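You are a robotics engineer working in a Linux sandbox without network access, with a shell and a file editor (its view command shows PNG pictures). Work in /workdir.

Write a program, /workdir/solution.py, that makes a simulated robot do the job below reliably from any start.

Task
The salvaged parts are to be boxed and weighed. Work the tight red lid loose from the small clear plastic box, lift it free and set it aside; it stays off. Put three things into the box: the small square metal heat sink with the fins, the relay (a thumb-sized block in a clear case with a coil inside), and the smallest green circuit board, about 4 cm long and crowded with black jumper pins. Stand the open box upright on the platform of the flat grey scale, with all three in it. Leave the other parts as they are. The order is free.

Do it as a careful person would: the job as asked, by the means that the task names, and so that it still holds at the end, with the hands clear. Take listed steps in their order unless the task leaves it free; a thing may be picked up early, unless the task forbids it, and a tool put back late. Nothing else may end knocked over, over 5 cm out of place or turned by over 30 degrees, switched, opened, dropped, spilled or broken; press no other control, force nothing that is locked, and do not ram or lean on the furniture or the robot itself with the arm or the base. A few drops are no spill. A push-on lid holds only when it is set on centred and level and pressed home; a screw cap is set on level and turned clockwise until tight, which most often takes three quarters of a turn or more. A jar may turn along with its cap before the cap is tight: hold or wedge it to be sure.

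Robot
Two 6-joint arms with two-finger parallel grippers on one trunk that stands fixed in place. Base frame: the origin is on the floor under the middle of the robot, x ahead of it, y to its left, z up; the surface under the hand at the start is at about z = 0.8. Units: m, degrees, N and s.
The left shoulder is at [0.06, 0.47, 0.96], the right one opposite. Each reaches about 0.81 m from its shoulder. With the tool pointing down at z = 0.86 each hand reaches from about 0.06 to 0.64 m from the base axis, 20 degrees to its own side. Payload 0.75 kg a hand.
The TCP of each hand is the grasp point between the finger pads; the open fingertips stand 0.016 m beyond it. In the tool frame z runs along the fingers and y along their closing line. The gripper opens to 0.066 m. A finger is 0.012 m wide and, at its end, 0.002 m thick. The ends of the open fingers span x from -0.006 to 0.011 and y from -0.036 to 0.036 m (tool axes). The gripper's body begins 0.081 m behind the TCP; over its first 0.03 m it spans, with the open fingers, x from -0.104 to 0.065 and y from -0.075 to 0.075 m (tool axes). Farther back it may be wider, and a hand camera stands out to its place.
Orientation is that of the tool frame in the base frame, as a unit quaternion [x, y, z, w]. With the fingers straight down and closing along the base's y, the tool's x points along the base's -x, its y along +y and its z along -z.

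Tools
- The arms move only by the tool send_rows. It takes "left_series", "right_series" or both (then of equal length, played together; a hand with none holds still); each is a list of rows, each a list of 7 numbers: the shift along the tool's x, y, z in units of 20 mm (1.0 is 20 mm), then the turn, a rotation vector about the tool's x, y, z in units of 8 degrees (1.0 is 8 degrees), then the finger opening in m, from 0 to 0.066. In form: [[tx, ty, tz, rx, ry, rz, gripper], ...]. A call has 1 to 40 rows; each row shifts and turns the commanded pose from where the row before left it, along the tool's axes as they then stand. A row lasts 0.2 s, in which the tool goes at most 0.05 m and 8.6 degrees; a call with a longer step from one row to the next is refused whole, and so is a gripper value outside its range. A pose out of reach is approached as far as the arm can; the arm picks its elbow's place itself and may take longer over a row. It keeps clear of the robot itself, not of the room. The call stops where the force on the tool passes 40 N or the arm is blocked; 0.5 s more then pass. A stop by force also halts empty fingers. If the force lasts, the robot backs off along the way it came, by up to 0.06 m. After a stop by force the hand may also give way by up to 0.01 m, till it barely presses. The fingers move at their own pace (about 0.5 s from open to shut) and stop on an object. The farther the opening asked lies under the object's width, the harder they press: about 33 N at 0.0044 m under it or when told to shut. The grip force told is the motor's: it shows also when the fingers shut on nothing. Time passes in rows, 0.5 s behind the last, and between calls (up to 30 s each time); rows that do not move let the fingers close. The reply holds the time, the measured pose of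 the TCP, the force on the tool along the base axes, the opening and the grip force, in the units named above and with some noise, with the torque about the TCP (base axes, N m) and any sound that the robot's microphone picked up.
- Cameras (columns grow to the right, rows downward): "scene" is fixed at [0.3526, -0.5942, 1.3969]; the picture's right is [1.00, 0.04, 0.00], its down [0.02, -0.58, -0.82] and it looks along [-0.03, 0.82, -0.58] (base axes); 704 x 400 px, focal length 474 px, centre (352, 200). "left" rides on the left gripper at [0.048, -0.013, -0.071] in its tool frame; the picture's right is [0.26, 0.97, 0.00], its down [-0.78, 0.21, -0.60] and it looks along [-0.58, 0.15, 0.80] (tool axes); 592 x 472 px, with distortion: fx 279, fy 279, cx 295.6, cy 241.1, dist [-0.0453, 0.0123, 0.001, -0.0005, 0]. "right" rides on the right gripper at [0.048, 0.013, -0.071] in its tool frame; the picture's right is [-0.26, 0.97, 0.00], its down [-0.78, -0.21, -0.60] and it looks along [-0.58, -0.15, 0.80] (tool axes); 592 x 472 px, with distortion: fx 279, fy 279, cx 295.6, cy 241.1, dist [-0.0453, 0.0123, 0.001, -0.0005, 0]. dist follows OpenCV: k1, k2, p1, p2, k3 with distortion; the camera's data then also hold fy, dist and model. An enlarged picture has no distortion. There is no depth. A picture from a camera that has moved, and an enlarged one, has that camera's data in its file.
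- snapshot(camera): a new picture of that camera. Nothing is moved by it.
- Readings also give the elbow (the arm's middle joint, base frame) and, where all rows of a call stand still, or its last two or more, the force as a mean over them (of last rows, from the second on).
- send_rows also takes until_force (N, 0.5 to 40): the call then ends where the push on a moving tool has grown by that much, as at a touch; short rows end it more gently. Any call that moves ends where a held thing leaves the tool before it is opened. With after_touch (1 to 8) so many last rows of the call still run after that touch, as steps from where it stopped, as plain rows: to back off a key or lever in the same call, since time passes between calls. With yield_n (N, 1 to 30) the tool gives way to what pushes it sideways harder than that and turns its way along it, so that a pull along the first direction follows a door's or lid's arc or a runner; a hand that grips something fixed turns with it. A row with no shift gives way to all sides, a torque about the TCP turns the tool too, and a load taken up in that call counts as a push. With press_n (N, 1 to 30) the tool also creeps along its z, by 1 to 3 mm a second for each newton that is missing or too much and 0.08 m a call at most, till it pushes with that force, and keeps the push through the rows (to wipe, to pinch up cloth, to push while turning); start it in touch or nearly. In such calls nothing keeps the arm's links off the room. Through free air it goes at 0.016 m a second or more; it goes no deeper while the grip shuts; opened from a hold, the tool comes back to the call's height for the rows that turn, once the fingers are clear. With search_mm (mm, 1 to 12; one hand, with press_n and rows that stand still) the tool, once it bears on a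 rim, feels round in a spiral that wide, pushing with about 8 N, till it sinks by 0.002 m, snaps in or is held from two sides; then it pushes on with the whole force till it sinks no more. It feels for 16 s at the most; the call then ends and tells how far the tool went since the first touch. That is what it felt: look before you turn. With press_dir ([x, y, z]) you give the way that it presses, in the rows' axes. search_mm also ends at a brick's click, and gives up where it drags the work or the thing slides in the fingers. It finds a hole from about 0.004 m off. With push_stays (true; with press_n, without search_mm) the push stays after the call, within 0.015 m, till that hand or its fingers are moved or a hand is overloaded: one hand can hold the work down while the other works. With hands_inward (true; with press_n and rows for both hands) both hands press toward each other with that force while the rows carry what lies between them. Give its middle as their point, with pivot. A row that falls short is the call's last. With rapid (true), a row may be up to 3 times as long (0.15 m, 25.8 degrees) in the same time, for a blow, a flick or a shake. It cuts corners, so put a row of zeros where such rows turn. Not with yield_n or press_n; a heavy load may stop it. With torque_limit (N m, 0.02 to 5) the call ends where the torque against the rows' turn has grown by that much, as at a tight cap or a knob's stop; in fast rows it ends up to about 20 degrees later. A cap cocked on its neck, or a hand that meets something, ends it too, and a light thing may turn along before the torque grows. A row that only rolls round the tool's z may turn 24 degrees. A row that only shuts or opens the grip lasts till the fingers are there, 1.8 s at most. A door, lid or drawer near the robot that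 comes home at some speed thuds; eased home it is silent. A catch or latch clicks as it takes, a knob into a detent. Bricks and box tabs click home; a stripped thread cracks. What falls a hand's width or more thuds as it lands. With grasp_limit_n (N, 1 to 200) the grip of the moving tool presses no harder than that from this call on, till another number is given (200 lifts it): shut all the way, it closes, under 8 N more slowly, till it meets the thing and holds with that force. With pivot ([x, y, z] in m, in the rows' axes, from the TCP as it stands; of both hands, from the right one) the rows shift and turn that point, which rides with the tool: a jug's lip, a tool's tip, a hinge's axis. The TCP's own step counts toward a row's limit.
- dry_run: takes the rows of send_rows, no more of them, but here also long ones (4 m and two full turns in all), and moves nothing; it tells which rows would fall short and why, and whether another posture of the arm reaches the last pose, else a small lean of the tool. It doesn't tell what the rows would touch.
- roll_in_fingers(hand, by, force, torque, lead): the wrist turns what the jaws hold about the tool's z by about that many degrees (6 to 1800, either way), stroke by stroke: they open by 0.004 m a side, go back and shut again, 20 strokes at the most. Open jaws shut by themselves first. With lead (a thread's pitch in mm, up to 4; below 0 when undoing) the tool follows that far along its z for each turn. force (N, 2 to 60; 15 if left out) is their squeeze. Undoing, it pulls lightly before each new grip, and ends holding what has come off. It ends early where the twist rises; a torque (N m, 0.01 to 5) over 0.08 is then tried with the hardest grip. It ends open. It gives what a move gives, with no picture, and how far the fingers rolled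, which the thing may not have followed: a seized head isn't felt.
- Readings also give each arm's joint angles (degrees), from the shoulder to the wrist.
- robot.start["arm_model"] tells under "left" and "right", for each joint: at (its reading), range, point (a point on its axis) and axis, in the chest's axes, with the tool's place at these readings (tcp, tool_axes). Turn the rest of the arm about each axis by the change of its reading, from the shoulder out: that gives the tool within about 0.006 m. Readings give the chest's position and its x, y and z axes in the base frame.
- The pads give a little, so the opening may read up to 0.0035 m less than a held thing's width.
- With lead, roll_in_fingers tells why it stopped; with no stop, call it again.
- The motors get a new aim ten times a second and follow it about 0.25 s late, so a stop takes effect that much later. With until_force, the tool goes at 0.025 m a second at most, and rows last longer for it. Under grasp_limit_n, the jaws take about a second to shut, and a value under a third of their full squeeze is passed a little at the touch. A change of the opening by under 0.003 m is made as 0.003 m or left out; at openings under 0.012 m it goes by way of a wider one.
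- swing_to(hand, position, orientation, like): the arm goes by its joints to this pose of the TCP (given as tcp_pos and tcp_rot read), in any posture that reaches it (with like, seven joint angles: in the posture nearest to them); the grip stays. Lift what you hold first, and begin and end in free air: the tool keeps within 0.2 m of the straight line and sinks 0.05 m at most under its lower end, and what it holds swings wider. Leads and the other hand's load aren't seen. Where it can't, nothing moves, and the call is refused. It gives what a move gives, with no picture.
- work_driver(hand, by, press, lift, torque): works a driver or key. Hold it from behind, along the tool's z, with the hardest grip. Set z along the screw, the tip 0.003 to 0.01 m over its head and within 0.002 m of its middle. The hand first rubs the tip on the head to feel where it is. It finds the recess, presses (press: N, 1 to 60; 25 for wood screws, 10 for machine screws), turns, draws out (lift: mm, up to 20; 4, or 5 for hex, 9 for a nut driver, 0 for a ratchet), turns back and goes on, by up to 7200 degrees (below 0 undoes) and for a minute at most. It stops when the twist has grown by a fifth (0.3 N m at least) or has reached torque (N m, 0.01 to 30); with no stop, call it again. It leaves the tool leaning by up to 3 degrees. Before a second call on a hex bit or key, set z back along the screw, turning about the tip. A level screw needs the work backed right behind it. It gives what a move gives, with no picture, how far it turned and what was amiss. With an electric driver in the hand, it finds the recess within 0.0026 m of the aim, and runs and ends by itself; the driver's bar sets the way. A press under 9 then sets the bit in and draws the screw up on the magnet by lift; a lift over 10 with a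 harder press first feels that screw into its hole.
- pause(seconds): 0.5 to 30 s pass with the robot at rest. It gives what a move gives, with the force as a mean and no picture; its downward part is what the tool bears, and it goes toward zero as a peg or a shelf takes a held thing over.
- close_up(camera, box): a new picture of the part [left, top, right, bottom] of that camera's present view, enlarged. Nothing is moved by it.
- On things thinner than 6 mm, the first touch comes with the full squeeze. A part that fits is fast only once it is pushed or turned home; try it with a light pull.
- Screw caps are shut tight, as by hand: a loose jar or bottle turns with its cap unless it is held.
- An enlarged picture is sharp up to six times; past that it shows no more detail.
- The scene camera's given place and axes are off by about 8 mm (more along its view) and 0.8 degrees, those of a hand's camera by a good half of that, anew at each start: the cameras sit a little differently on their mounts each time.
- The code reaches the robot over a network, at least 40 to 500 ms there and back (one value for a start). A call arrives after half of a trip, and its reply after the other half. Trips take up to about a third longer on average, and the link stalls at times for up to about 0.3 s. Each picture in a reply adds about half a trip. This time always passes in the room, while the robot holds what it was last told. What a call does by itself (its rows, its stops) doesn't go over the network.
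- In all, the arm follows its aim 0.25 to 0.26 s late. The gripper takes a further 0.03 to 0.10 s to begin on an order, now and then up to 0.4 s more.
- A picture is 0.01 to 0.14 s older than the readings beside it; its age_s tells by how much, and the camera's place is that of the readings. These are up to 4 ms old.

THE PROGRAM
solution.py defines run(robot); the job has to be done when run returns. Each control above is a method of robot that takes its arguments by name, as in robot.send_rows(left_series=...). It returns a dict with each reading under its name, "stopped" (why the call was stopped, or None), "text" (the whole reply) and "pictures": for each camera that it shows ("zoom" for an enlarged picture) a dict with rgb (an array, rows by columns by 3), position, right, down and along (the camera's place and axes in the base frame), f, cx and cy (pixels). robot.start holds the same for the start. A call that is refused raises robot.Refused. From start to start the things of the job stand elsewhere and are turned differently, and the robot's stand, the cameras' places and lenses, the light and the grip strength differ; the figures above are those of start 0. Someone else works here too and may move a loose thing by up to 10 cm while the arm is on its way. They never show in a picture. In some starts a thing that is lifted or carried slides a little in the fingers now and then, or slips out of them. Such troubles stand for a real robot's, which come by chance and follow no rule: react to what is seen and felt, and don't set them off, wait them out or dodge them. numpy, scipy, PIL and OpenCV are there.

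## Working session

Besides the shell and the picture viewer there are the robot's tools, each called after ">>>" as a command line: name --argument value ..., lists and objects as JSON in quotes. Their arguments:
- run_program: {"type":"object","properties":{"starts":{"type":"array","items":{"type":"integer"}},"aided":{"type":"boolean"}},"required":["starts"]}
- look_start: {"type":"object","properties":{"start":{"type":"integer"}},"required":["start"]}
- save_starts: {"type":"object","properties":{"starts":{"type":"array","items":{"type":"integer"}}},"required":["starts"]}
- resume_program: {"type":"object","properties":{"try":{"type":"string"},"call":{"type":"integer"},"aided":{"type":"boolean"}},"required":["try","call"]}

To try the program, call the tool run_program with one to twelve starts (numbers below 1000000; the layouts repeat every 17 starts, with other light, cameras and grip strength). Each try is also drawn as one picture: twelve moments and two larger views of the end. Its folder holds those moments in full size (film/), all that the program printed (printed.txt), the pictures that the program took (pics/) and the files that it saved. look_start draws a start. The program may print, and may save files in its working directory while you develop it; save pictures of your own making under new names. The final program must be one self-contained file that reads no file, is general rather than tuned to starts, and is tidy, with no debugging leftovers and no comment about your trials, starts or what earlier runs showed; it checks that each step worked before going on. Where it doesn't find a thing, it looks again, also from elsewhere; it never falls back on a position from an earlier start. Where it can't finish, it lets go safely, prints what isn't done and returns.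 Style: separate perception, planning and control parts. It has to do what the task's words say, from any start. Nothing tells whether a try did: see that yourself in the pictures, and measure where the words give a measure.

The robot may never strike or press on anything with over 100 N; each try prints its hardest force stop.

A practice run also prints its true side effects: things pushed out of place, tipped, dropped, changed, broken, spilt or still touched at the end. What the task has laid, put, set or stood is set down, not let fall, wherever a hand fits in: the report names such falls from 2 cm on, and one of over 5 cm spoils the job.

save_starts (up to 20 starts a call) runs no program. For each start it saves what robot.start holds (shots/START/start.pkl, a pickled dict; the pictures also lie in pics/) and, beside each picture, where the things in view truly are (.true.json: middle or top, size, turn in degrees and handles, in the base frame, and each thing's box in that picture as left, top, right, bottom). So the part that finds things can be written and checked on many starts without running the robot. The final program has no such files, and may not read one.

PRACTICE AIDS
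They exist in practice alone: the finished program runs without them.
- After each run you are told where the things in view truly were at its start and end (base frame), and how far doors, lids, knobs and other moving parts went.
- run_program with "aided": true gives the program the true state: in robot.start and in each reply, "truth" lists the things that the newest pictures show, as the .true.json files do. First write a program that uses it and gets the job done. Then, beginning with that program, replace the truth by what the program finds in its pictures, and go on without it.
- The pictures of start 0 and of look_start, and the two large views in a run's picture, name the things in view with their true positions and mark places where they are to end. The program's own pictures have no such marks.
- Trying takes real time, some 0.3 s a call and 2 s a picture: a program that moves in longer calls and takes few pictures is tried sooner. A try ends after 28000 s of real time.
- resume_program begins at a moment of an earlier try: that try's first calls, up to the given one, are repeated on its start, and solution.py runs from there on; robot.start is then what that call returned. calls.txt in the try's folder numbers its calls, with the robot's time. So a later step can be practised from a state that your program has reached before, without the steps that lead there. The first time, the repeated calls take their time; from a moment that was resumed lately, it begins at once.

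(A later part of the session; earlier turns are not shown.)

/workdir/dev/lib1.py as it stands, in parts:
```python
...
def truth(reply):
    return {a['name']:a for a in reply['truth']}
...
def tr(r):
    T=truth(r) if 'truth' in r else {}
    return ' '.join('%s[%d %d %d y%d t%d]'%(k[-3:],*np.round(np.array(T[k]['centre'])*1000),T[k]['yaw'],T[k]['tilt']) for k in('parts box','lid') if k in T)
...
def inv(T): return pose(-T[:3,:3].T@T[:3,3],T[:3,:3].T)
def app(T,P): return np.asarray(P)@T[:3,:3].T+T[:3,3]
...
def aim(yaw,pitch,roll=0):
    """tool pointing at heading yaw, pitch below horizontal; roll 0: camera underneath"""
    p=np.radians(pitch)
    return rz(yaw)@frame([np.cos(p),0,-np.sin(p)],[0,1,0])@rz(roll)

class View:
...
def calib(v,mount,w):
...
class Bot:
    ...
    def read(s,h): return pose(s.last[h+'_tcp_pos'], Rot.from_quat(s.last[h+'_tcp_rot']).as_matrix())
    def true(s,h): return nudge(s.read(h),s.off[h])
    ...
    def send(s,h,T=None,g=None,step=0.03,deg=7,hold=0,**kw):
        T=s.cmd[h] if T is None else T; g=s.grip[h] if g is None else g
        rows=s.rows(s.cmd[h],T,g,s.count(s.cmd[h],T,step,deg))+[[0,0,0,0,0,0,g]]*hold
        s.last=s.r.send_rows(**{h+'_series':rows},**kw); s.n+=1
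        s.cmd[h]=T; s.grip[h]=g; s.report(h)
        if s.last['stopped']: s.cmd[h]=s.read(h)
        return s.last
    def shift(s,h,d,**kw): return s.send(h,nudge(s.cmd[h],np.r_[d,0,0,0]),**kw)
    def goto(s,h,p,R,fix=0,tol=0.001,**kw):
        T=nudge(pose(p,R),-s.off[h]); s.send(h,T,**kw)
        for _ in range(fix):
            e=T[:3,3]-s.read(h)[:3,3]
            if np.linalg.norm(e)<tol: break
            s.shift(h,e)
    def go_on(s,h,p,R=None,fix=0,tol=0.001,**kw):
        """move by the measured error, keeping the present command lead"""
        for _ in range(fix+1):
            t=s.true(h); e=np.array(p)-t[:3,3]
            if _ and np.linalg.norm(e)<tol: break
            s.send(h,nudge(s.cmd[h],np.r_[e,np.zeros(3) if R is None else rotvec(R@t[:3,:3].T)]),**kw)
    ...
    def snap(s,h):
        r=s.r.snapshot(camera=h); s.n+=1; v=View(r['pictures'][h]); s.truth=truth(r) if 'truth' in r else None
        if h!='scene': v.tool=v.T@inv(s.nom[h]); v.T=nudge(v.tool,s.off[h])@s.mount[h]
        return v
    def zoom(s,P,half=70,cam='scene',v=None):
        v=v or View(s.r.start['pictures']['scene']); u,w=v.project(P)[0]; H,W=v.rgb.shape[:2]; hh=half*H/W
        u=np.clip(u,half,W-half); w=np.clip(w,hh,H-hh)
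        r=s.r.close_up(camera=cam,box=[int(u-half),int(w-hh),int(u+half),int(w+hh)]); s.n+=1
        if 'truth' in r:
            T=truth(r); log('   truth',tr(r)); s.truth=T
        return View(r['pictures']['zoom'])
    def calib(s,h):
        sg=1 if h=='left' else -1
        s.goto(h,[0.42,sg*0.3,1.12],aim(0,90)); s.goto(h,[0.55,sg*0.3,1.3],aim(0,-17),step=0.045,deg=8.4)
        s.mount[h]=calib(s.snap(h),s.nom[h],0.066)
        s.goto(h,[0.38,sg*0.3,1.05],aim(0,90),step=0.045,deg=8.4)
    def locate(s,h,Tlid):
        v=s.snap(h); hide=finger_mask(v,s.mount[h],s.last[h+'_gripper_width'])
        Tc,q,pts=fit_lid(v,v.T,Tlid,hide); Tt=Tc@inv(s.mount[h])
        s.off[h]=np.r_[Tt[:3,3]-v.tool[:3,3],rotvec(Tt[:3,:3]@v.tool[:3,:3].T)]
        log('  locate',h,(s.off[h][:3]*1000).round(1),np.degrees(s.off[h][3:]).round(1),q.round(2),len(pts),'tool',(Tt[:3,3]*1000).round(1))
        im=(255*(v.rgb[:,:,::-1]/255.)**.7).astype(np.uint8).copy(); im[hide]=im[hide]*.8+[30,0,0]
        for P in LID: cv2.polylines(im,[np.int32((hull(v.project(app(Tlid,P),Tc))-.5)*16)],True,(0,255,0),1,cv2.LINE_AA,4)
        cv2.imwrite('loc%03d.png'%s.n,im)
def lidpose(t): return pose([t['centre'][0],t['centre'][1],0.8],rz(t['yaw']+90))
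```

```bash
cd /workdir; G=0.7 python3 dev/mont.py dev/m1.png 3 runs/007_start1/pics/014_left.png runs/007_start1/pics/020_left.png runs/007_start1/pics/024_left.png runs/007_start1/pics/021_zoom.png runs/007_start1/pics/025_zoom.png runs/007_start1/pics/035_zoom.png; cat runs/007_start1/solution.py | sed -n '/^def run/,$p'; cat dev/mont.py
```

```text
def run(robot):
    b=Bot(robot); T=truth(robot.start); L=lidpose(T['lid']); c=L[:3,3]
    b.calib('left')
    b.goto('right',[0.3,-0.3,1.1],aim(0,90))
    h='left'; R=aim(-90,35)
    b.goto(h,c+[0,0.16,0.14],aim(-90,60))
    b.goto(h,c+[0,0.11,0.06],R); b.locate(h,L)
    b.goto(h,c+[0,0.085,0.045],R,fix=1); b.locate(h,L)
    b.go_on(h,c+[0,0.075,0.023],R,fix=1)
    b.zoom(c+[0,0.07,0.04],110)
    b.go_on(h,c+[0,0.047,0.023],R,fix=1,step=0.01); b.snap(h)
    b.zoom(c+[0,0.0,0.04],80)
    b.send(h,g=0.0,hold=4); b.snap(h)
    b.zoom(c+[0,0.0,0.04],80)
    b.shift(h,[0,0,0.02],step=0.01)
    b.shift(h,[0,0,0.02],step=0.01); b.snap(h)
    b.zoom(c+[0,0.0,0.04],80)
    for i in range(3): b.send(h,hold=5)
    b.snap(h)
    b.zoom(c+[0,0.0,0.04],80)
    b.shift(h,[0,0,-0.04],step=0.01)
    b.send(h,g=0.066,hold=3)
    b.shift(h,[0,0.05,0.01],step=0.01)
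import sys,cv2,numpy as np,os
out=sys.argv[1]; cols=int(sys.argv[2]); fs=sys.argv[3:]
scale=float(os.environ.get('S','1')); gam=float(os.environ.get('G','1'))
ims=[cv2.imread(f) for f in fs]
ims=[cv2.resize(i,None,fx=scale,fy=scale,interpolation=cv2.INTER_AREA if scale<1 else cv2.INTER_CUBIC) for i in ims]
H=max(i.shape[0] for i in ims); W=max(i.shape[1] for i in ims)
rows=(len(ims)+cols-1)//cols
M=np.zeros((rows*H,cols*W,3),np.uint8)
for k,(i,f) in enumerate(zip(ims,fs)):
    i=(255*(i/255.)**gam).astype(np.uint8)
    p=f.split('/'); lab=(p[-3] if len(p)>2 else '')+'/'+p[-1][:-4]
    cv2.putText(i,lab,(3,12),0,0.4,(0,255,255),1)
    M[k//cols*H:k//cols*H+i.shape[0],k%cols*W:k%cols*W+i.shape[1]]=i
cv2.imwrite(out,M)
```

View /workdir/dev/m1.png

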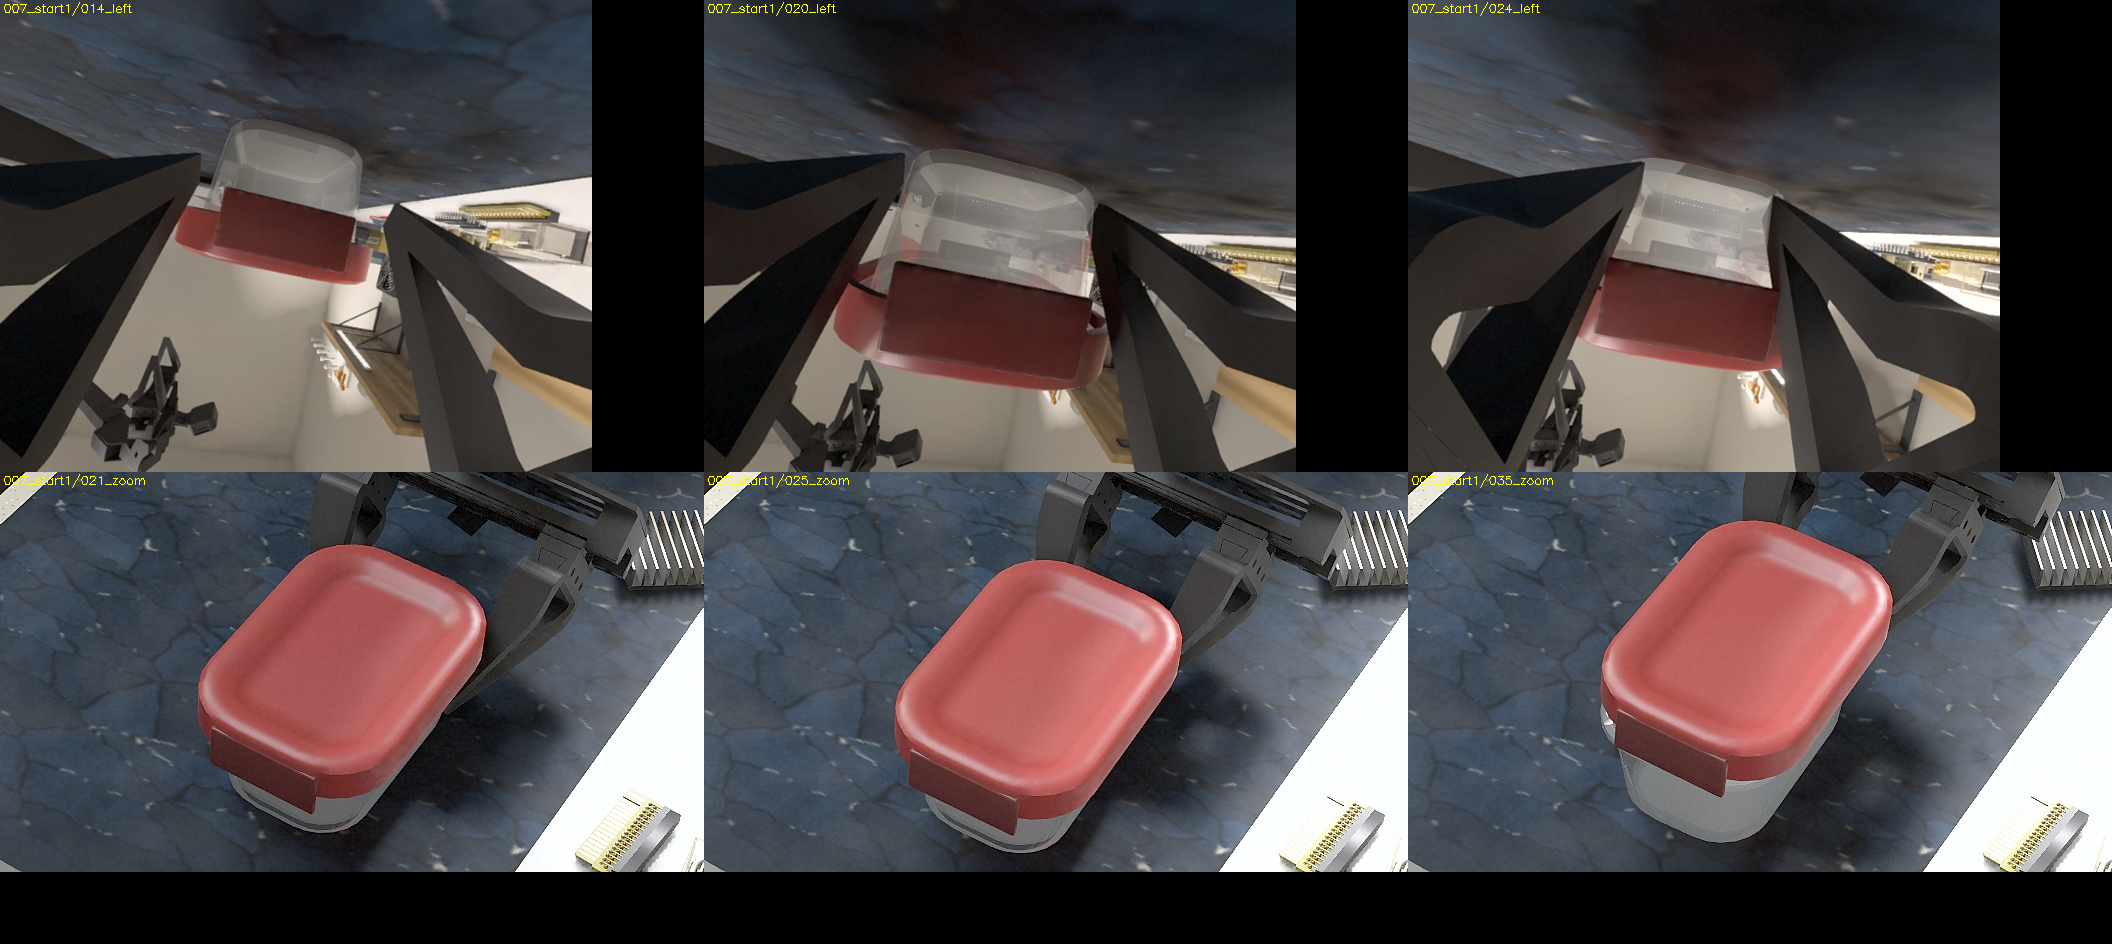

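```bash
cd /workdir; cat > dev/e3.py <<'EOF'
def res(*a):
    with open('res.txt','a') as f: print(*a,file=f)
def heard(r): return ' '.join(l for l in r['text'].split('\n') if l.startswith('heard'))
def run(robot):
    b=Bot(robot); T=truth(robot.start); L=lidpose(T['lid']); c0=L[:3,3].copy()
    b.calib('left')
    b.goto('right',[0.3,-0.3,1.1],aim(0,90))
    h='left'
    for (pitch,y,z,x) in [(35,47,23,0),(35,52,23,0),(35,57,23,0),(35,42,23,0),(35,47,28,0),(35,52,28,0),(35,57,28,0),(35,57,33,0),(35,62,33,0),(35,50,25,4),(35,50,25,-4)]:
        T=truth(b.last); L=lidpose(T['lid']); yaw=T['lid']['yaw']; R=aim(yaw,pitch)
        P=lambda *p: app(L,np.array(p)/1000)
        b.goto(h,P(0,130,130),aim(yaw,55),g=0.066)
        b.goto(h,P(0,100,55),R); b.locate(h,L)
        b.go_on(h,P(x,80,z),R,fix=1)
        b.go_on(h,P(x,y,z),R,fix=1,step=0.01)
        pre=tr(b.last); p0=(app(inv(L),b.true(h)[:3,3])*1000).round(1); hs=heard(b.last)
        b.send(h,g=0.0,hold=5); hs+='|'+heard(b.last)
        res((pitch,y,z,x),p0,pre,'->',tr(b.last),b.last['left_gripper_width'],b.last['left_finger_force'],hs)
        T=truth(b.last); d=c0-np.array(T['lid']['centre']); b.shift(h,[d[0],d[1],0],step=0.005); hs=heard(b.last)
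        b.send(h,g=0.066,hold=3)
        b.go_on(h,P(0,100,40),R)
        b.goto(h,P(0,100,120),aim(yaw,55))
        T=truth(b.last); L=lidpose(T['lid']); pre=tr(b.last)
        b.goto(h,P(0,0,110),aim(-45,85),g=0.0); 
        b.go_on(h,P(0,0,80)); b.shift(h,[0,0,-0.06],step=0.004,until_force=35)
        res('     press',hs,pre,'->',tr(b.last),b.last['left_wrist_force'],heard(b.last))
        b.goto(h,P(0,0,130),aim(-45,85))
EOF
cat dev/lib1.py dev/e3.py > solution.py
```

```text
(no output)
```

>>> run_program --starts '[1]' --aided true

```text
start 1: the program ran to its end; ended at 259 s after 180 calls; force stops 8, the hardest at 48 N; side effects: none; picture: runs/009_start1/film.png
truly, at the start (base frame, m): parts box middle [0.42, 0.03, 0.826], turned -90.0 degrees; heat sink middle [0.489, 0.22, 0.807], turned 37.0 degrees; jumper board middle [0.573, 0.151, 0.811], turned -113.0 degrees; clear relay middle [0.598, 0.042, 0.812], turned -83.0 degrees; parts scale pan top [0.398, -0.2, 0.818], turned -90.0 degrees; lid middle [0.42, 0.03, 0.851], turned -90.0 degrees; parts scale middle [0.38, -0.2, 0.809], turned -90.0 degrees; parts scale tare button middle [0.294, -0.255, 0.819], slid to -0.0 (shut 0.0, open 0.002); edge connector adapter middle [0.55, 0.051, 0.804], turned -95.0 degrees; 20-pin memory chip marked 006 middle [0.554, 0.0, 0.805], turned -102.0 degrees; 20-pin memory chip marked 005 middle [0.564, -0.001, 0.805], turned -112.0 degrees; 16-pin memory chip middle [0.578, -0.004, 0.805], turned -98.0 degrees; printer port bracket middle [0.627, 0.128, 0.813], turned -82.0 degrees; tin signal modulator middle [0.578, -0.093, 0.813], turned -98.0 degrees; slot cover middle [0.597, -0.028, 0.805], turned -59.0 degrees; nylon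 plug middle [0.618, -0.005, 0.808], turned -66.0 degrees
truly, at the end (base frame, m): parts box middle [0.419, 0.007, 0.826], turned -98.0 degrees; heat sink middle [0.489, 0.22, 0.807], turned 37.0 degrees; jumper board middle [0.573, 0.151, 0.811], turned -113.0 degrees; clear relay middle [0.598, 0.042, 0.812], turned -83.0 degrees; parts scale pan top [0.398, -0.2, 0.818], turned -90.0 degrees; lid middle [0.419, 0.007, 0.851], turned -98.0 degrees; 20-pin memory chip marked 006 middle [0.554, 0.0, 0.805], turned -102.0 degrees; edge connector adapter middle [0.55, 0.051, 0.804], turned -95.0 degrees; 20-pin memory chip marked 005 middle [0.564, -0.001, 0.805], turned -112.0 degrees; 16-pin memory chip middle [0.578, -0.004, 0.805], turned -98.0 degrees; slot cover middle [0.597, -0.028, 0.805], turned -59.0 degrees; tin signal modulator middle [0.578, -0.093, 0.813], turned -98.0 degrees; nylon plug middle [0.618, -0.005, 0.808], turned -66.0 degrees; small zip bag middle [0.617, -0.048, 0.803], turned -89.0 degrees; red wire middle [0.581, -0.117, 0.803]; orange wire middle [0.589, -0.116, 0.805]
truly, parts that move: parts scale tare button slides from 0 (shut) to 2 (open) mm: -0 at the start, -0 to -0 on the way, -0 at the end; test socket lid turns from 0 (shut) to 105 (open) degrees: -0 at the start, -0 to -0 on the way, -0 at the end; cell contact slider slides from 0 (shut) to 7 (open) mm: 0 at the start, 0 to 0 on the way, 0 at the end
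```

```bash
cd /workdir; cat runs/009_start1/res.txt
```

```text
(35, 47, 23, 0) [ 0.3 47.8 23.5] box[420 30 826 y-90 t0] lid[420 30 851 y-90 t0] -> box[419 17 826 y-91 t0] lid[419 17 851 y-91 t0] 0.0439 26.2 |
     press  box[420 18 826 y-90 t0] lid[420 18 851 y-90 t0] -> box[422 16 826 y-91 t0] lid[422 16 851 y-91 t0] [-0.4, 0.5, -0.9] 
(35, 52, 23, 0) [ 1.3 51.4 23.4] box[422 16 826 y-91 t0] lid[422 16 851 y-91 t0] -> box[422 10 826 y-91 t0] lid[422 10 852 y-91 t0] 0.0433 25.9 |heard: pop
     press  box[420 18 826 y-92 t0] lid[420 18 851 y-92 t0] -> box[421 15 826 y-92 t0] lid[421 15 851 y-92 t0] [-13.6, 16.1, -3.6] 
(35, 57, 23, 0) [ 0.8 56.2 23.4] box[421 15 826 y-92 t0] lid[421 15 851 y-92 t0] -> box[421 14 826 y-92 t0] lid[421 15 851 y-92 t0] 0.0432 26.2 |
     press  box[422 17 826 y-91 t0] lid[422 18 851 y-91 t0] -> box[425 13 826 y-91 t0] lid[425 13 851 y-91 t0] [-15.3, 18.0, -3.5] 
(35, 42, 23, 0) [ 1.3 41.7 23.3] box[426 9 826 y-91 t0] lid[426 10 851 y-91 t0] -> box[426 -4 826 y-91 t0] lid[426 -4 851 y-91 t0] 0.0433 25.9 |
     press  box[419 18 826 y-92 t0] lid[419 18 851 y-92 t0] -> box[422 14 826 y-92 t0] lid[422 15 851 y-92 t0] [1.5, -1.7, 1.0] 
(35, 47, 28, 0) [ 0.5 46.5 28.1] box[422 14 826 y-92 t0] lid[422 15 851 y-92 t0] -> box[422 4 827 y-93 t0] lid[422 5 851 y-93 t0] 0.0439 25.9 |heard: pop
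     press  box[419 13 826 y-93 t0] lid[419 13 851 y-93 t0] -> box[423 8 826 y-93 t0] lid[423 9 851 y-93 t0] [-11.4, 14.4, -2.8] 
(35, 52, 28, 0) [-0.3 52.7 27.6] box[423 8 826 y-93 t0] lid[423 9 851 y-93 t0] -> box[423 3 827 y-94 t1] lid[422 4 852 y-94 t1] 0.0437 26.5 |heard: pop
     press  box[420 14 826 y-93 t0] lid[420 15 851 y-93 t0] -> box[421 10 826 y-93 t0] lid[421 11 851 y-93 t0] [-7.8, 10.2, -2.7] 
(35, 57, 28, 0) [ 0.4 56.8 26.9] box[421 10 826 y-93 t0] lid[421 11 851 y-93 t0] -> box[421 10 826 y-94 t0] lid[421 11 851 y-94 t0] 0.0437 26.1 |
     press  box[420 14 826 y-94 t0] lid[420 15 851 y-94 t0] -> box[422 12 826 y-94 t0] lid[422 12 851 y-94 t0] [-0.2, 0.3, 0.6] 
(35, 57, 33, 0) [ 1.3 56.9 32.8] box[422 12 826 y-94 t0] lid[422 12 851 y-94 t0] -> box[422 10 826 y-94 t0] lid[422 11 851 y-94 t0] 0.0445 26.3 |heard: pop
     press  box[422 14 826 y-94 t0] lid[422 14 851 y-94 t0] -> box[424 12 826 y-94 t0] lid[424 12 851 y-94 t0] [-8.8, 9.1, -2.3] heard: snap
(35, 62, 33, 0) [ 2.4 61.1 34.1] box[424 12 826 y-94 t0] lid[424 12 851 y-94 t0] -> box[424 11 826 y-95 t0] lid[424 11 851 y-95 t0] 0.0456 25.7 |
     press  box[422 14 826 y-94 t0] lid[422 14 851 y-95 t0] -> box[424 12 826 y-95 t0] lid[424 12 851 y-95 t0] [-3.0, 3.5, -0.8] 
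(35, 50, 25, 4) [ 4.5 49.9 25.5] box[424 12 826 y-94 t0] lid[424 12 851 y-95 t0] -> box[424 3 826 y-97 t0] lid[424 3 851 y-97 t0] 0.0439 25.9 |
     press  box[419 13 826 y-97 t0] lid[419 13 851 y-98 t0] -> box[421 11 826 y-98 t0] lid[421 11 851 y-98 t0] [0.0, 0.4, -0.3] 
(35, 50, 25, -4) [-1.  48.8 27.4] box[421 11 826 y-98 t0] lid[421 11 851 y-98 t0] -> box[418 3 827 y-98 t0] lid[418 3 852 y-98 t0] 0.0439 26.1 |
     press  box[415 11 826 y-98 t0] lid[415 11 851 y-98 t0] -> box[419 7 826 y-98 t0] lid[419 7 851 y-98 t0] [-6.3, 8.5, -1.2] 
```

```bash
cd /workdir; tail -42 runs/008_start0/log.txt | cut -c1-200; echo; sed -n '/^def run/,$p' runs/006_start1/solution.py; tail -22 runs/006_start1/log.txt | cut -c1-220
```

```text
17 l t26.1 p [422.1 172.7 897.5] e [-1.8  4.5  0.9] [0.6 0.8 0.5] F [-8.6, 8.8, 0.1] w 0.0 26.1 q  box[420 130 826 y-90 t0] lid[420 130 851 y-90 t0] 
18 l t28.0 p [423.4 170.4 889.5] e [-0.5  2.2 17.9] [0.6 0.6 0.3] F [-6.7, 5.3, -3.5] w 0.0 26.6 q  box[420 130 826 y-90 t0] lid[420 130 851 y-90 t0] stopped in row 7 (left hand): the force on the too
     tips rel lid A [-1.3 45.2 69.7] B [ 5.4 38.5 72.3]
19 l t29.1 p [382.6 131.9 891.4] e [-0.4  1.9 -8.6] [ 1.   0.8 -0.1] F [-0.9, 1.6, -8.0] w 0.0 26.1 q  box[420 130 826 y-90 t0] lid[420 130 851 y-90 t0] 
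20 l t30.0 p [385.4 128.  892.9] e [ 0.   1.8 -3.7] [ 1.   0.7 -0.1] F [1.2, -0.1, -3.7] w 0.0 26.0 q  box[420 130 826 y-90 t0] lid[420 130 851 y-90 t0] 
21 l t31.4 p [387.6 125.1 893.1] e [ 2.2 -1.1 21.5] [ 0.2 -0.1 -0.1] F [4.4, -4.6, 1.2] w 0.0 25.9 q  box[420 130 826 y-90 t0] lid[420 130 851 y-90 t0] stopped in row 4 (left hand): the force on the t
     tips rel lid A [-36.9  -0.3  73.2] B [-30.3  -7.   75.9]
22 l t32.3 p [389.  130.  895.1] e [-4.  -0.  -4.9] [ 0.1 -0.  -0. ] F [-6.3, 4.5, -4.9] w 0.0 26.2 q  box[420 130 826 y-90 t0] lid[420 130 851 y-90 t0] 
23 l t33.2 p [394.4 129.5 895.9] e [-4.6  1.4  3. ] [-0.4 -0.3 -0.3] F [-11.0, 9.9, 0.0] w 0.0 25.5 q  box[420 130 826 y-90 t0] lid[420 130 851 y-90 t0] 
24 l t35.0 p [395.4 128.8 886.9] e [-3.6  0.7 19. ] [-0.2 -0.2 -0.3] F [-6.0, 5.7, -3.4] w 0.0 25.4 q  box[420 130 826 y-90 t0] lid[420 130 851 y-90 t0] stopped in row 6 (left hand): the force on the 
     tips rel lid A [-29.4   3.5  67.1] B [-22.7  -3.2  69.7]
25 l t36.3 p [418.7 178.7 932.1] e [-1.3 -1.3 -7.9] [0.7 1.2 0.2] F [-0.5, -0.5, -7.9] w 0.066 0.1 q  box[420 130 826 y-90 t0] lid[420 130 851 y-90 t0] 
26 l t38.6 p [421.8 287.4 942. ] e [ 1.8 -2.6  2. ] [-0.2 -0.   0. ] F [10.2, -2.6, 0.3] w 0.066 0.0 q  box[420 130 826 y-90 t0] lid[420 130 851 y-90 t0] 
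27 l t40.0 p [422.  237.2 870.2] e [ 2.  -2.8 10.2] [-0.2 -0.9 -0.1] F [2.7, -1.7, 3.7] w 0.066 0.0 q  box[420 130 826 y-90 t0] lid[420 130 851 y-90 t0] 
  locate left [-4.6 -6.3  3.3] [ 0.2  3.4 -2.1] [0.32 0.78] 134 tool [415.1 227.6 873.8]
29 l t41.3 p [420.8 225.1 850.2] e [ 2.8 -2.7 12.4] [-1.  -0.6  0. ] F [3.1, 0.2, 4.8] w 0.066 0.2 q  box[420 130 826 y-90 t0] lid[420 130 851 y-90 t0] 
30 l t42.1 p [420.  225.  846.4] e [ 2.7 -2.7 10.8] [-0.9 -0.6  0.1] F [3.2, 1.1, 3.1] w 0.066 0.0 q  box[420 130 826 y-90 t0] lid[420 130 851 y-90 t0] 
  locate left [-4.8 -8.9  3.5] [-0.8  3.  -0.9] [0.33 0.72] 134 tool [420.6 222.6 846.2]
32 l t44.4 p [419.4 223.  845.1] e [ 2.3 -2.1  9.3] [-0.7 -0.6  0.2] F [3.9, 1.0, 1.8] w 0.0 23.3 q  box[420 130 826 y-90 t0] lid[420 130 851 y-90 t0] 
33 l t45.8 p [417.8 205.1 847.4] e [ 0.2 -1.   8.7] [-0.6 -0.1  0.3] F [-10.5, 5.0, 4.1] w 0.0 22.4 q  box[420 127 826 y-90 t0] lid[420 127 851 y-90 t0] 
     tips rel lid A [-2.3 69.  28.6] B [-2.2 64.1 37.1]
34 l t46.9 p [419.8 200.3 847.7] e [-0.  -0.7  8.4] [-0.9  0.   0.3] F [-10.5, 4.9, 4.7] w 0.0 22.6 q  box[420 122 826 y-90 t0] lid[420 122 851 y-90 t0] 
     tips rel lid A [-0.2 69.1 28.9] B [-0.2 64.3 37.4]
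35 l t48.4 p [423.6 211.1 842.6] e [ 3.6 -4.5 11. ] [-0.7 -0.8  0.1] F [2.3, -1.4, 3.9] w 0.0 22.9 q  box[420 122 826 y-90 t0] lid[420 122 851 y-90 t0] 
36 l t49.9 p [421.5 211.2 823.8] e [ 5.2 -3.3 11.8] [-1. -1.  0.] F [3.4, -0.4, 5.0] w 0.0 23.5 q  box[420 122 826 y-90 t0] lid[420 122 851 y-90 t0] 
37 l t50.8 p [419.6 210.4 822.7] e [ 4.8 -2.8 11.5] [-1.  -1.1  0. ] F [3.5, 0.3, 4.1] w 0.0 22.8 q  box[420 122 826 y-90 t0] lid[420 122 851 y-90 t0] 
38 l t52.8 p [415.3 182.3 819.7] e [ 0.1 -0.5  8.2] [-0.6 -0.3 -0.2] F [-10.1, 6.1, 5.3] w 0.0 22.8 q  box[420 116 826 y-90 t0] lid[420 116 851 y-90 t0] 
     tips rel lid A [-5.  57.3  0.8] B [-4.9 52.4  9.3]
39 l t54.0 p [420.7 174.  823.9] e [ 0.9 -1.4  9.2] [-0.6 -0.2  0.4] F [-10.5, 5.9, 5.7] w 0.0 22.8 q  box[420 107 826 y-90 t0] lid[420 107 851 y-90 t0] 
     tips rel lid A [ 0.8 57.9  5.1] B [ 0.9 53.  13.6]
40 l t55.7 p [421.8 173.7 824.1] e [ 2.  -1.7  9.4] [-0.6 -0.3  0.2] F [-9.0, 4.1, 4.4] w 0.0301 0.1 q  box[420 107 826 y-90 t0] lid[420 107 851 y-90 t0] 
41 l t56.6 p [419.5 170.5 822.9] e [ 1.5 -1.2  9.3] [-0.6 -0.1  0.3] F [-10.8, 5.4, 5.4] w 0.0301 0.0 q  box[420 107 826 y-90 t0] lid[420 107 851 y-90 t0] 
     tips rel lid A [-0.5 54.4  4.1] B [-0.5 49.5 12.6]
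42 l t58.3 p [419.9 169.5 822.8] e [ 1.9 -2.2  9.2] [-0.9 -0.3  0.4] F [-4.9, 3.7, 4.1] w 0.045 0.2 q  box[421 106 826 y-91 t0] lid[421 106 851 y-91 t0] 
43 l t59.4 p [420.4 160.4 822.6] e [ 2.3 -1.7  8.8] [-0.6 -0.2  0.6] F [-10.0, 5.3, 5.0] w 0.045 0.3 q  box[419 98 826 y-93 t0] lid[419 98 851 y-93 t0] 
     tips rel lid A [ 1.4 53.4  3.7] B [ 1.5 48.5 12.2]
44 l t61.0 p [420.4 160.  822.2] e [ 2.3 -2.1  8.4] [-0.5 -0.2  0.1] F [-10.5, 3.0, 5.4] w 0.0561 0.0 q  box[419 98 826 y-93 t0] lid[419 98 851 y-93 t0] 
45 l t62.3 p [419.1 151.1 823. ] e [ 1.5 -1.   8.4] [-0.3 -0.1  0.1] F [-9.8, 6.0, 5.0] w 0.0561 0.0 q  box[419 98 826 y-93 t0] lid[419 98 851 y-93 t0] 
     tips rel lid A [ 0.1 44.1  4.1] B [ 0.1 39.2 12.6]
46 l t64.0 p [419.9 150.4 823.2] e [ 2.3 -1.7  8.6] [-0.5 -0.5  0.2] F [-8.9, 4.6, 4.2] w 0.066 0.1 q  box[419 98 826 y-93 t0] lid[419 98 851 y-93 t0] 
47 l t65.4 p [419.2 136.6 823.4] e [ 1.5 -0.1  9. ] [-0.4 -0.4  0.2] F [-10.2, 6.2, 5.1] w 0.066 0.0 q  box[417 94 826 y-96 t0] lid[417 94 851 y-96 t0] 
     tips rel lid A [ 2.2 33.5  4.5] B [ 2.2 28.6 13.1]

def run(robot):
    b=Bot(robot); T=truth(robot.start); L=lidpose(T['lid']); c=L[:3,3]
    b.calib('left'); b.calib('right')
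    h='left'; R=aim(-90,35)
    b.goto(h,c+[0,0.16,0.14],aim(-90,60))
    b.goto(h,c+[0,0.13,0.06],R); b.locate(h,L)
    b.goto(h,c+[0,0.09,0.03],R,fix=1); b.locate(h,L)
    b.go_on(h,c+[0,0.075,0.023],R,fix=2); b.locate(h,L)
    b.zoom(c+[0,0.07,0.04],110)
    b.go_on(h,c+[0,0.047,0.023],R,fix=1,step=0.01); b.snap(h)
    b.zoom(c+[0,0.07,0.04],80)
    b.send(h,g=0.0,hold=4); b.snap(h)
    b.zoom(c+[0,0.07,0.04],80)
    b.shift(h,[0,0,0.05],step=0.01); b.snap(h)
    b.zoom(c+[0,0.07,0.04],80)
    b.shift(h,[0,0,-0.05],step=0.01)
    b.send(h,g=0.066,hold=3)
    b.shift(h,[0,0.05,0.01],step=0.01)
8 r t17.6 p [ 377.8 -302.6 1052.7] e [-2.2 -2.6  2.7] [ 0.8 -0.5 -0.1] F [-14.2, -5.4, -9.7] w 0.066 0.1 q [27, 0, 92, 0, 87, 27] 
9 l t20.9 p [417.  191.3 941.8] e [-3.   1.3  1.8] [0.  0.2 0.2] F [-14.9, 6.2, -1.3] w 0.066 0.0 q [26, 13, 101, 32, 55, -79] 
10 l t22.3 p [421.6 157.4 866.8] e [ 1.6 -2.6  6.8] [ 0.  -1.1 -0.2] F [3.4, -3.6, 4.4] w 0.066 0.1 q [22, 26, 111, 78, 50, -127] 
  locate left [-7.1 -4.4 -0.1] [ 1.6 -2.1 -4.2] [0.29 0.61] 125 tool [414.  153.8 865.6]
12 l t23.4 p [418.4 121.1 834.2] e [-1.6  1.1  4.2] [-0.4  0.1 -0.3] F [-12.3, 7.3, 6.1] w 0.066 0.1 q [26, 33, 108, 88, 47, -129] 
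13 l t24.2 p [419.8 120.  828.7] e [-1.9  1.   2.9] [-0.5  0.2 -0.3] F [-11.6, 6.0, 6.4] w 0.066 0.0 q [26, 34, 108, 88, 47, -130] 
  locate left [-7.4 -3.8  1.5] [ 4.4 -2.3 -4.1] [0.59 3.43] 161 tool [418.8 121.7 829.9]
15 l t25.2 p [420.7 106.5 823.1] e [-1.1  2.5  3. ] [0.2 0.2 0.2] F [-11.4, 6.8, 6.7] w 0.066 0.2 q [27, 36, 106, 93, 47, -132] 
16 l t26.0 p [420.9 104.3 822.4] e [-0.2  1.9  2.5] [ 0.1 -0.1  0.4] F [-12.3, 6.7, 6.5] w 0.066 0.0 q [27, 37, 106, 93, 47, -133] 
17 l t26.8 p [420.5 103.5 822.7] e [0.3 0.4 2.2] [-0.  -0.2  0.5] F [-5.9, 2.7, 3.8] w 0.066 0.1 q [27, 37, 106, 93, 47, -133] 
  locate left [ 4.6 -3.1  2. ] [  7.2  -5.9 -17.6] [ 1.65 12.5 ] 220 tool [432.1 105.3 822.8]
   truth [('parts box', [0.42, 0.03, 0.826], -90.0, 0), ('lid', [0.42, 0.03, 0.851], -90.0, 0)]
20 l t28.4 p [427.3  80.3 821.3] e [7.6 3.7 0.5] [-0.3 -0.3  0.3] F [9.6, -0.4, -2.0] w 0.066 0.1 q [33, 36, 111, 117, 41, -140] 
21 l t29.1 p [420.8  75.6 821.9] e [ 8.3  2.3 -0.6] [-0.4 -0.4  0.6] F [12.6, -3.7, -6.1] w 0.066 0.0 q [35, 35, 112, 118, 40, -140] 
   truth [('parts box', [0.418, 0.026, 0.826], -88.0, 0), ('lid', [0.418, 0.026, 0.851], -88.0, 0)]
24 l t31.1 p [418.5  74.6 821.5] e [ 6.   1.3 -1. ] [-0.4 -0.2  0.6] F [11.3, -4.8, -0.6] w 0.0585 25.7 q [35, 35, 112, 118, 40, -140] 
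   truth [('parts box', [0.415, 0.024, 0.827], -87.0, 1), ('lid', [0.414, 0.024, 0.852], -87.0, 1)]
27 l t33.1 p [411.1  73.6 860.4] e [ -1.4   0.3 -12.1] [ 0.4  1.2 -0.1] F [11.6, -8.3, -10.6] w 0.0585 25.6 q [36, 28, 113, 110, 37, -129] 
   truth [('parts box', [0.407, 0.023, 0.863], -89.0, 1), ('lid', [0.407, 0.023, 0.892], -88.0, 3)]
30 l t35.1 p [411.9  74.7 823.2] e [-0.6  1.4  0.7] [0.4 0.1 0.1] F [-9.9, 7.4, 7.2] w 0.0575 23.4 q [36, 34, 113, 117, 39, -139] 
31 l t36.6 p [412.8  74.1 823.7] e [0.3 0.8 1.2] [0.1 0.1 0.3] F [-6.6, 5.6, 6.1] w 0.066 0.0 q [36, 34, 113, 118, 39, -139] 
32 l t38.4 p [411.6 122.  822.8] e [-0.9 -1.3 -9.7] [0.5 0.9 0.1] F [9.7, -7.7, -10.6] w 0.066 0.1 q [29, 32, 119, 113, 43, -140] 
```

```bash
cd /workdir; grep -n "heard" runs/009_start1/log.txt | cut -c1-60,100-260; grep -c . runs/006_start1/calls.txt; grep -n -i "heard\|pop" runs/006_start1/calls.txt runs/007_start1/calls.txt| cut -c1-200; sed -n 20,24p runs/007_start1/calls.txt | cut -c1-300
```

```text
29:29 l t43.0 p [424.3  66.8 822.7] e [-0.3  1.2  6.8] [-0.4 25.9 q  box[422 10 826 y-91 t0] lid[422 10 852 y-91 t0]  heard: pop stops so far: 1, the hardest at 48 N
31:31 l t46.1 p [420.6  81.2 819.6] e [-2.  -4.4  3.7] [-0.4 0.1 q  box[420 18 826 y-92 t0] lid[420 18 851 y-92 t0]  heard: snap stops so far: 1, the hardest at 48 N
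77:77 l t110.5 p [424.4  61.3 827.4] e [-0.7 -0.6  5.9] [-0.9 25.9 q  box[422 4 827 y-93 t0] lid[422 5 851 y-93 t0]  heard: pop stops so far: 3, the hardest at 48 N
79:79 l t113.9 p [420.   82.9 820.2] e [-3.1 -4.  -1.3] [-0.56 0.1 q  box[419 13 826 y-93 t0] lid[419 13 851 y-93 t0]  heard: snap stops so far: 3, the hardest at 48 N
92:92 l t132.9 p [426.2  60.5 827.5] e [ 0.1 -0.3  5.6] [-0.7 26.5 q  box[423 3 827 y-94 t1] lid[422 4 852 y-94 t1]  heard: pop stops so far: 4, the hardest at 48 N
94:94 l t136.2 p [422.6  82.7 819.9] e [-1.5 -4.1 -2. ] [-0.56 0.1 q  box[420 14 826 y-93 t0] lid[420 15 851 y-93 t0]  heard: snap stops so far: 4, the hardest at 48 N
124:124 l t178.3 p [426.9  67.7 832.6] e [0.7 1.  5.8] [-0.25 26.3 q  box[422 10 826 y-94 t0] lid[422 11 851 y-94 t0]  heard: pop stops so far: 6, the hardest at 48 N
131:131 l t190.1 p [426.7   9.  873.7] e [ 5.5 -3.4 59.3] [-0 0.0 q  box[424 12 826 y-94 t0] lid[424 12 851 y-94 t0] stopped in row 14 (left hand): the force on the tool passed its limit at 46 N (the readings are from aft
32
20 23.0 s snapshot
21 23.1 s close_up
22 24.4 s send_rows
23 25.5 s send_rows
24 25.6 s snapshot
```

```bash
cd /workdir; cat > dev/e4.py <<'EOF'
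def run(robot):
    b=Bot(robot); T=truth(robot.start); L=lidpose(T['lid']); c=L[:3,3].copy()
    b.calib('left'); b.calib('right')
    out=[]
    b.goto('right',[0.38,-0.15,0.98],aim(0,90))
    b.goto('left',[0.38,0.2,1.0],aim(-90,45))
    for R in (aim(0,90),aim(90,90)):
        b.goto('right',[0.38,-0.15,0.98],R)
        v=b.snap('left'); z=View(robot.close_up(camera='left',box=[150,236,450,472])['pictures']['zoom'])
        out.append((v.__dict__,z.__dict__,b.read('right')))
    pickle.dump(out,open('grip.pkl','wb'))
    P=lambda *p: app(L,np.array(p)/1000)
    RL=aim(-90,35); RR=aim(90,38)
    b.goto('left',P(0,130,130),aim(-90,55)); b.goto('left',P(0,105,60),RL); b.locate('left',L)
    b.goto('right',P(0,-130,130),aim(90,55)); b.goto('right',P(0,-100,58),RR); b.locate('right',L)
    b.go_on('right',P(0,-80,23.5),RR,fix=1)
    b.go_on('right',P(0,-47,23.5),RR,fix=1,step=0.01)
    b.go_on('left',P(0,95,44),RL,fix=1); b.locate('left',L)
    b.go_on('left',P(0,70,44),RL,fix=1,step=0.01)
    b.send('left',g=0,hold=4)
    b.zoom(c+[0,0,.04],110)
    b.send('right',g=0,hold=4)
    b.zoom(c+[0,0,.04],110); b.snap('left'); b.snap('right')
    for i in range(10):
        b.shift('left',[0,0,0.006],step=0.003)
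        if i in(4,9): b.zoom(c+[0,0,.04],110)
    b.snap('left'); b.snap('right')
EOF
cat dev/lib1.py dev/e4.py > solution.py
```

```text
(no output)
```

>>> run_program --starts '[1]' --aided true

```text
start 1: the program ran to its end; ended at 56 s after 51 calls; force stops 0; side effects: parts box/cap is still touched; picture: runs/010_start1/film.png
truly, at the start (base frame, m): parts box middle [0.42, 0.03, 0.826], turned -90.0 degrees; heat sink middle [0.489, 0.22, 0.807], turned 37.0 degrees; jumper board middle [0.573, 0.151, 0.811], turned -113.0 degrees; clear relay middle [0.598, 0.042, 0.812], turned -83.0 degrees; parts scale pan top [0.398, -0.2, 0.818], turned -90.0 degrees; lid middle [0.42, 0.03, 0.851], turned -90.0 degrees; parts scale middle [0.38, -0.2, 0.809], turned -90.0 degrees; parts scale tare button middle [0.294, -0.255, 0.819], slid to -0.0 (shut 0.0, open 0.002); edge connector adapter middle [0.55, 0.051, 0.804], turned -95.0 degrees; 20-pin memory chip marked 006 middle [0.554, 0.0, 0.805], turned -102.0 degrees; 20-pin memory chip marked 005 middle [0.564, -0.001, 0.805], turned -112.0 degrees; 16-pin memory chip middle [0.578, -0.004, 0.805], turned -98.0 degrees; printer port bracket middle [0.627, 0.128, 0.813], turned -82.0 degrees; tin signal modulator middle [0.578, -0.093, 0.813], turned -98.0 degrees; slot cover middle [0.597, -0.028, 0.805], turned -59.0 degrees; nylon plug middle [0.618, -0.005, 0.808], turned -66.0 degrees
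truly, at the end (base frame, m): parts box middle [0.422, 0.045, 0.826], turned -90.0 degrees; heat sink middle [0.489, 0.22, 0.807], turned 37.0 degrees; jumper board middle [0.573, 0.151, 0.811], turned -113.0 degrees; clear relay middle [0.598, 0.042, 0.812], turned -83.0 degrees; parts scale pan top [0.398, -0.2, 0.818], turned -90.0 degrees; lid middle [0.423, 0.036, 0.871], turned -90.0 degrees; 20-pin memory chip marked 006 middle [0.554, 0.0, 0.805], turned -102.0 degrees; 20-pin memory chip marked 005 middle [0.564, -0.001, 0.805], turned -112.0 degrees; edge connector adapter middle [0.55, 0.051, 0.804], turned -95.0 degrees; 16-pin memory chip middle [0.578, -0.004, 0.805], turned -98.0 degrees; tin signal modulator middle [0.578, -0.093, 0.813], turned -98.0 degrees; slot cover middle [0.597, -0.028, 0.805], turned -59.0 degrees; red wire middle [0.581, -0.117, 0.803]; parts scale middle [0.38, -0.2, 0.809], turned -90.0 degrees; orange wire middle [0.589, -0.116, 0.805]; small zip bag middle [0.617, -0.048, 0.803], turned -89.0 degrees
truly, parts that move: parts scale tare button slides from 0 (shut) to 2 (open) mm: -0 at the start, -0 to -0 on the way, -0 at the end; test socket lid turns from 0 (shut) to 105 (open) degrees: -0 at the start, -0 to -0 on the way, -0 at the end; cell contact slider slides from 0 (shut) to 7 (open) mm: 0 at the start, 0 to 0 on the way, 0 at the end
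```

```bash
cd /workdir; tail -32 runs/010_start1/log.txt | cut -c1-200; ls runs/010_start1/pics/*.png | tr '\n' ' '
```

```text
13 r t27.1 p [ 379.1 -151.7  982.7] e [-0.9 -1.7  2.7] [ 0.5  0.2 -0.4] F [-7.5, -8.0, -2.3] w 0.066 0.1 q  box[420 30 826 y-90 t0] lid[420 30 851 y-90 t0] 
15 l t28.4 p [416.3 161.4 934.3] e [-3.7  1.4  4.3] [-0.5  0.4 -0. ] F [-12.5, 8.3, -0.1] w 0.066 0.2 q  box[420 30 826 y-90 t0] lid[420 30 851 y-90 t0] 
16 l t29.6 p [420.6 132.6 868.7] e [ 0.6 -2.4  8.7] [ 0.  -0.9 -0.5] F [3.0, -2.0, 5.0] w 0.066 0.1 q  box[420 30 826 y-90 t0] lid[420 30 851 y-90 t0] 
  locate left [-6.5 -4.2 -0.8] [ 1.6 -2.2 -4.7] [0.28 0.65] 132 tool [413.7 129.1 867.4]
18 r t31.3 p [418.5 -99.2 939. ] e [-1.5  0.8  9. ] [ 0.3 -0.6  0.6] F [4.1, 2.7, 6.1] w 0.066 0.0 q  box[420 30 826 y-90 t0] lid[420 30 851 y-90 t0] 
19 r t32.5 p [420.  -67.5 865.9] e [0.  2.5 7.9] [ 0.6 -1.   0.4] F [2.9, 2.9, 5.2] w 0.066 0.1 q  box[420 30 826 y-90 t0] lid[420 30 851 y-90 t0] 
  locate right [ 8.5 -6.7  9.7] [ 2.2  1.7 -5.7] [0.48 3.82] 142 tool [427.4 -73.3 875.1]
21 r t33.7 p [418.6 -53.9 822.2] e [-1.4 -1.4  6.6] [ 0.6  0.3 -0.4] F [-13.5, -12.3, 7.8] w 0.0656 0.1 q  box[420 30 826 y-90 t0] lid[420 30 851 y-90 t0] 
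22 r t34.4 p [419.3 -49.4 821.4] e [-2.2 -0.8  4.5] [ 0.5  0.3 -0.2] F [-12.8, -10.9, 6.1] w 0.066 0.0 q  box[420 30 826 y-90 t0] lid[420 30 851 y-90 t0] 
23 r t35.8 p [420.7 -17.6 822. ] e [-1.5 -1.4  3. ] [0.4 0.4 0.2] F [-13.5, -13.5, 6.2] w 0.066 0.0 q  box[420 30 826 y-90 t0] lid[420 30 851 y-90 t0] 
24 r t36.6 p [421.1 -15.9 822. ] e [-0.4 -0.3  1.4] [0.3 0.2 0.2] F [-2.7, -2.7, 3.4] w 0.066 0.0 q  box[421 32 826 y-91 t0] lid[421 32 851 y-91 t0] 
25 l t37.4 p [420.9 125.7 845.5] e [ 0.3 -1.7  7.8] [-0.4 -0.4 -0.3] F [-1.1, 2.2, 4.9] w 0.066 0.0 q  box[421 32 826 y-91 t0] lid[421 32 851 y-91 t0] 
26 l t38.1 p [421.  124.9 843.5] e [ 1.2 -1.7  7.4] [-0.7 -0.2 -0.3] F [-3.5, 3.1, 4.9] w 0.066 0.0 q  box[421 32 826 y-91 t0] lid[421 32 851 y-91 t0] 
  locate left [-9.2 -7.9 -0.5] [ 0.9 -2.4 -3.8] [0.48 1.08] 147 tool [418.  122.5 843.3]
28 l t39.5 p [416.5 101.8 841.8] e [-2.3  0.1  5.2] [-0.5  0.   0. ] F [-12.1, 7.6, 4.8] w 0.066 0.1 q  box[421 32 826 y-91 t0] lid[421 32 851 y-91 t0] 
29 l t40.2 p [419.6  99.  842.8] e [-2.7 -0.9  3.9] [-0.4  0.2 -0.1] F [-13.5, 5.8, 4.6] w 0.066 0.0 q  box[421 32 826 y-91 t0] lid[421 32 851 y-91 t0] 
30 l t42.0 p [420.1  98.9 842.7] e [-2.2 -1.   3.8] [-0.4  0.1 -0.2] F [-10.0, 5.0, 4.7] w 0.049 25.7 q  box[421 32 826 y-90 t0] lid[421 32 851 y-90 t0] 
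   truth box[421 32 826 y-90 t0] lid[421 32 851 y-90 t0]
32 r t43.7 p [426.7 -20.1 820.6] e [ 5.2 -4.5  0. ] [ 0.1 -0.2 -0.4] F [-0.5, -7.6, 3.6] w 0.0422 25.7 q  box[427 39 827 y-90 t1] lid[427 39 854 y-90 t2]  heard: pop
   truth box[427 39 827 y-90 t1] lid[427 39 854 y-90 t2]
36 l t45.1 p [425.5 104.7 842.6] e [ 3.2  4.8 -2.3] [-0.2  0.5  0.8] F [-1.1, 7.1, -0.2] w 0.049 26.0 q  box[427 39 827 y-90 t1] lid[427 39 854 y-90 t2] 
37 l t46.3 p [425.1 104.9 843.1] e [ 2.8  5.  -7.8] [0.1 0.7 0.7] F [6.1, 1.5, -5.3] w 0.049 26.0 q  box[427 39 827 y-90 t1] lid[427 39 854 y-90 t2] 
38 l t47.5 p [424.1 105.8 844.4] e [  1.8   5.9 -12.5] [0.5 1.  0.7] F [3.2, 3.7, -7.8] w 0.049 25.3 q  box[426 40 827 y-90 t1] lid[427 40 855 y-90 t2] 
39 l t48.7 p [423.5 106.3 847.1] e [  1.2   6.4 -15.8] [0.9 1.2 0.7] F [4.7, 2.8, -10.3] w 0.049 26.1 q  box[425 41 828 y-90 t2] lid[426 40 856 y-90 t1] 
40 l t49.8 p [423.3 106.2 851.5] e [  1.    6.3 -17.4] [1.  1.3 0.7] F [9.8, -1.8, -10.5] w 0.049 25.9 q  box[425 41 829 y-90 t3] lid[426 39 858 y-90 t2] 
   truth box[425 41 829 y-90 t3] lid[426 39 858 y-90 t2]
42 l t51.1 p [423.1 105.7 856.4] e [  0.8   5.8 -18.5] [1.1 1.4 0.7] F [4.8, 0.9, -10.6] w 0.049 26.1 q  box[425 41 829 y-90 t4] lid[425 39 860 y-90 t4] 
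43 l t52.3 p [422.  105.6 862. ] e [ -0.3   5.7 -18.9] [1.1 1.6 0.8] F [2.2, 2.1, -9.5] w 0.049 26.2 q  box[424 42 830 y-90 t4] lid[425 38 863 y-90 t6] 
44 l t53.5 p [421.5 105.4 868.1] e [ -0.8   5.5 -18.8] [1.1 1.7 0.8] F [-0.6, 1.8, -10.4] w 0.049 26.0 q  box[423 42 830 y-89 t4] lid[424 38 866 y-90 t9] 
45 l t54.6 p [421.1 104.8 872.6] e [ -1.2   4.9 -20.3] [1.1 1.9 0.8] F [-0.9, 2.5, -10.9] w 0.049 25.6 q  box[422 44 826 y-89 t0] lid[424 37 868 y-90 t11] 
46 l t55.8 p [420.  103.8 879.7] e [ -2.3   3.9 -19.2] [0.9 1.9 0.8] F [0.7, -0.1, -10.1] w 0.049 25.2 q  box[422 45 826 y-90 t0] lid[423 36 871 y-90 t14] 
   truth box[422 45 826 y-90 t0] lid[423 36 871 y-90 t14]
runs/010_start1/pics/000_left.png runs/010_start1/pics/000_right.png runs/010_start1/pics/000_scene.png runs/010_start1/pics/004_left.png runs/010_start1/pics/009_right.png runs/010_start1/pics/016_left.png runs/010_start1/pics/017_zoom.png runs/010_start1/pics/019_left.png runs/010_start1/pics/020_zoom.png runs/010_start1/pics/024_left.png runs/010_start1/pics/027_right.png runs/010_start1/pics/035_left.png runs/010_start1/pics/040_zoom.png runs/010_start1/pics/042_zoom.png runs/010_start1/pics/043_left.png runs/010_start1/pics/044_right.png runs/010_start1/pics/051_zoom.png runs/010_start1/pics/058_zoom.png runs/010_start1/pics/059_left.png runs/010_start1/pics/060_right.png 
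```

```bash
cd /workdir; d=runs/010_start1/pics; S=0.9 G=0.7 python3 dev/mont.py dev/m1.png 3 $d/017_zoom.png $d/020_zoom.png runs/010_start1/loc020.png $d/040_zoom.png $d/042_zoom.png $d/058_zoom.png; ls runs/010_start1
```

```text
calls.txt
film
film.png
grip.pkl
loc017.png
loc020.png
loc027.png
log.txt
pics
printed.txt
solution.py
```

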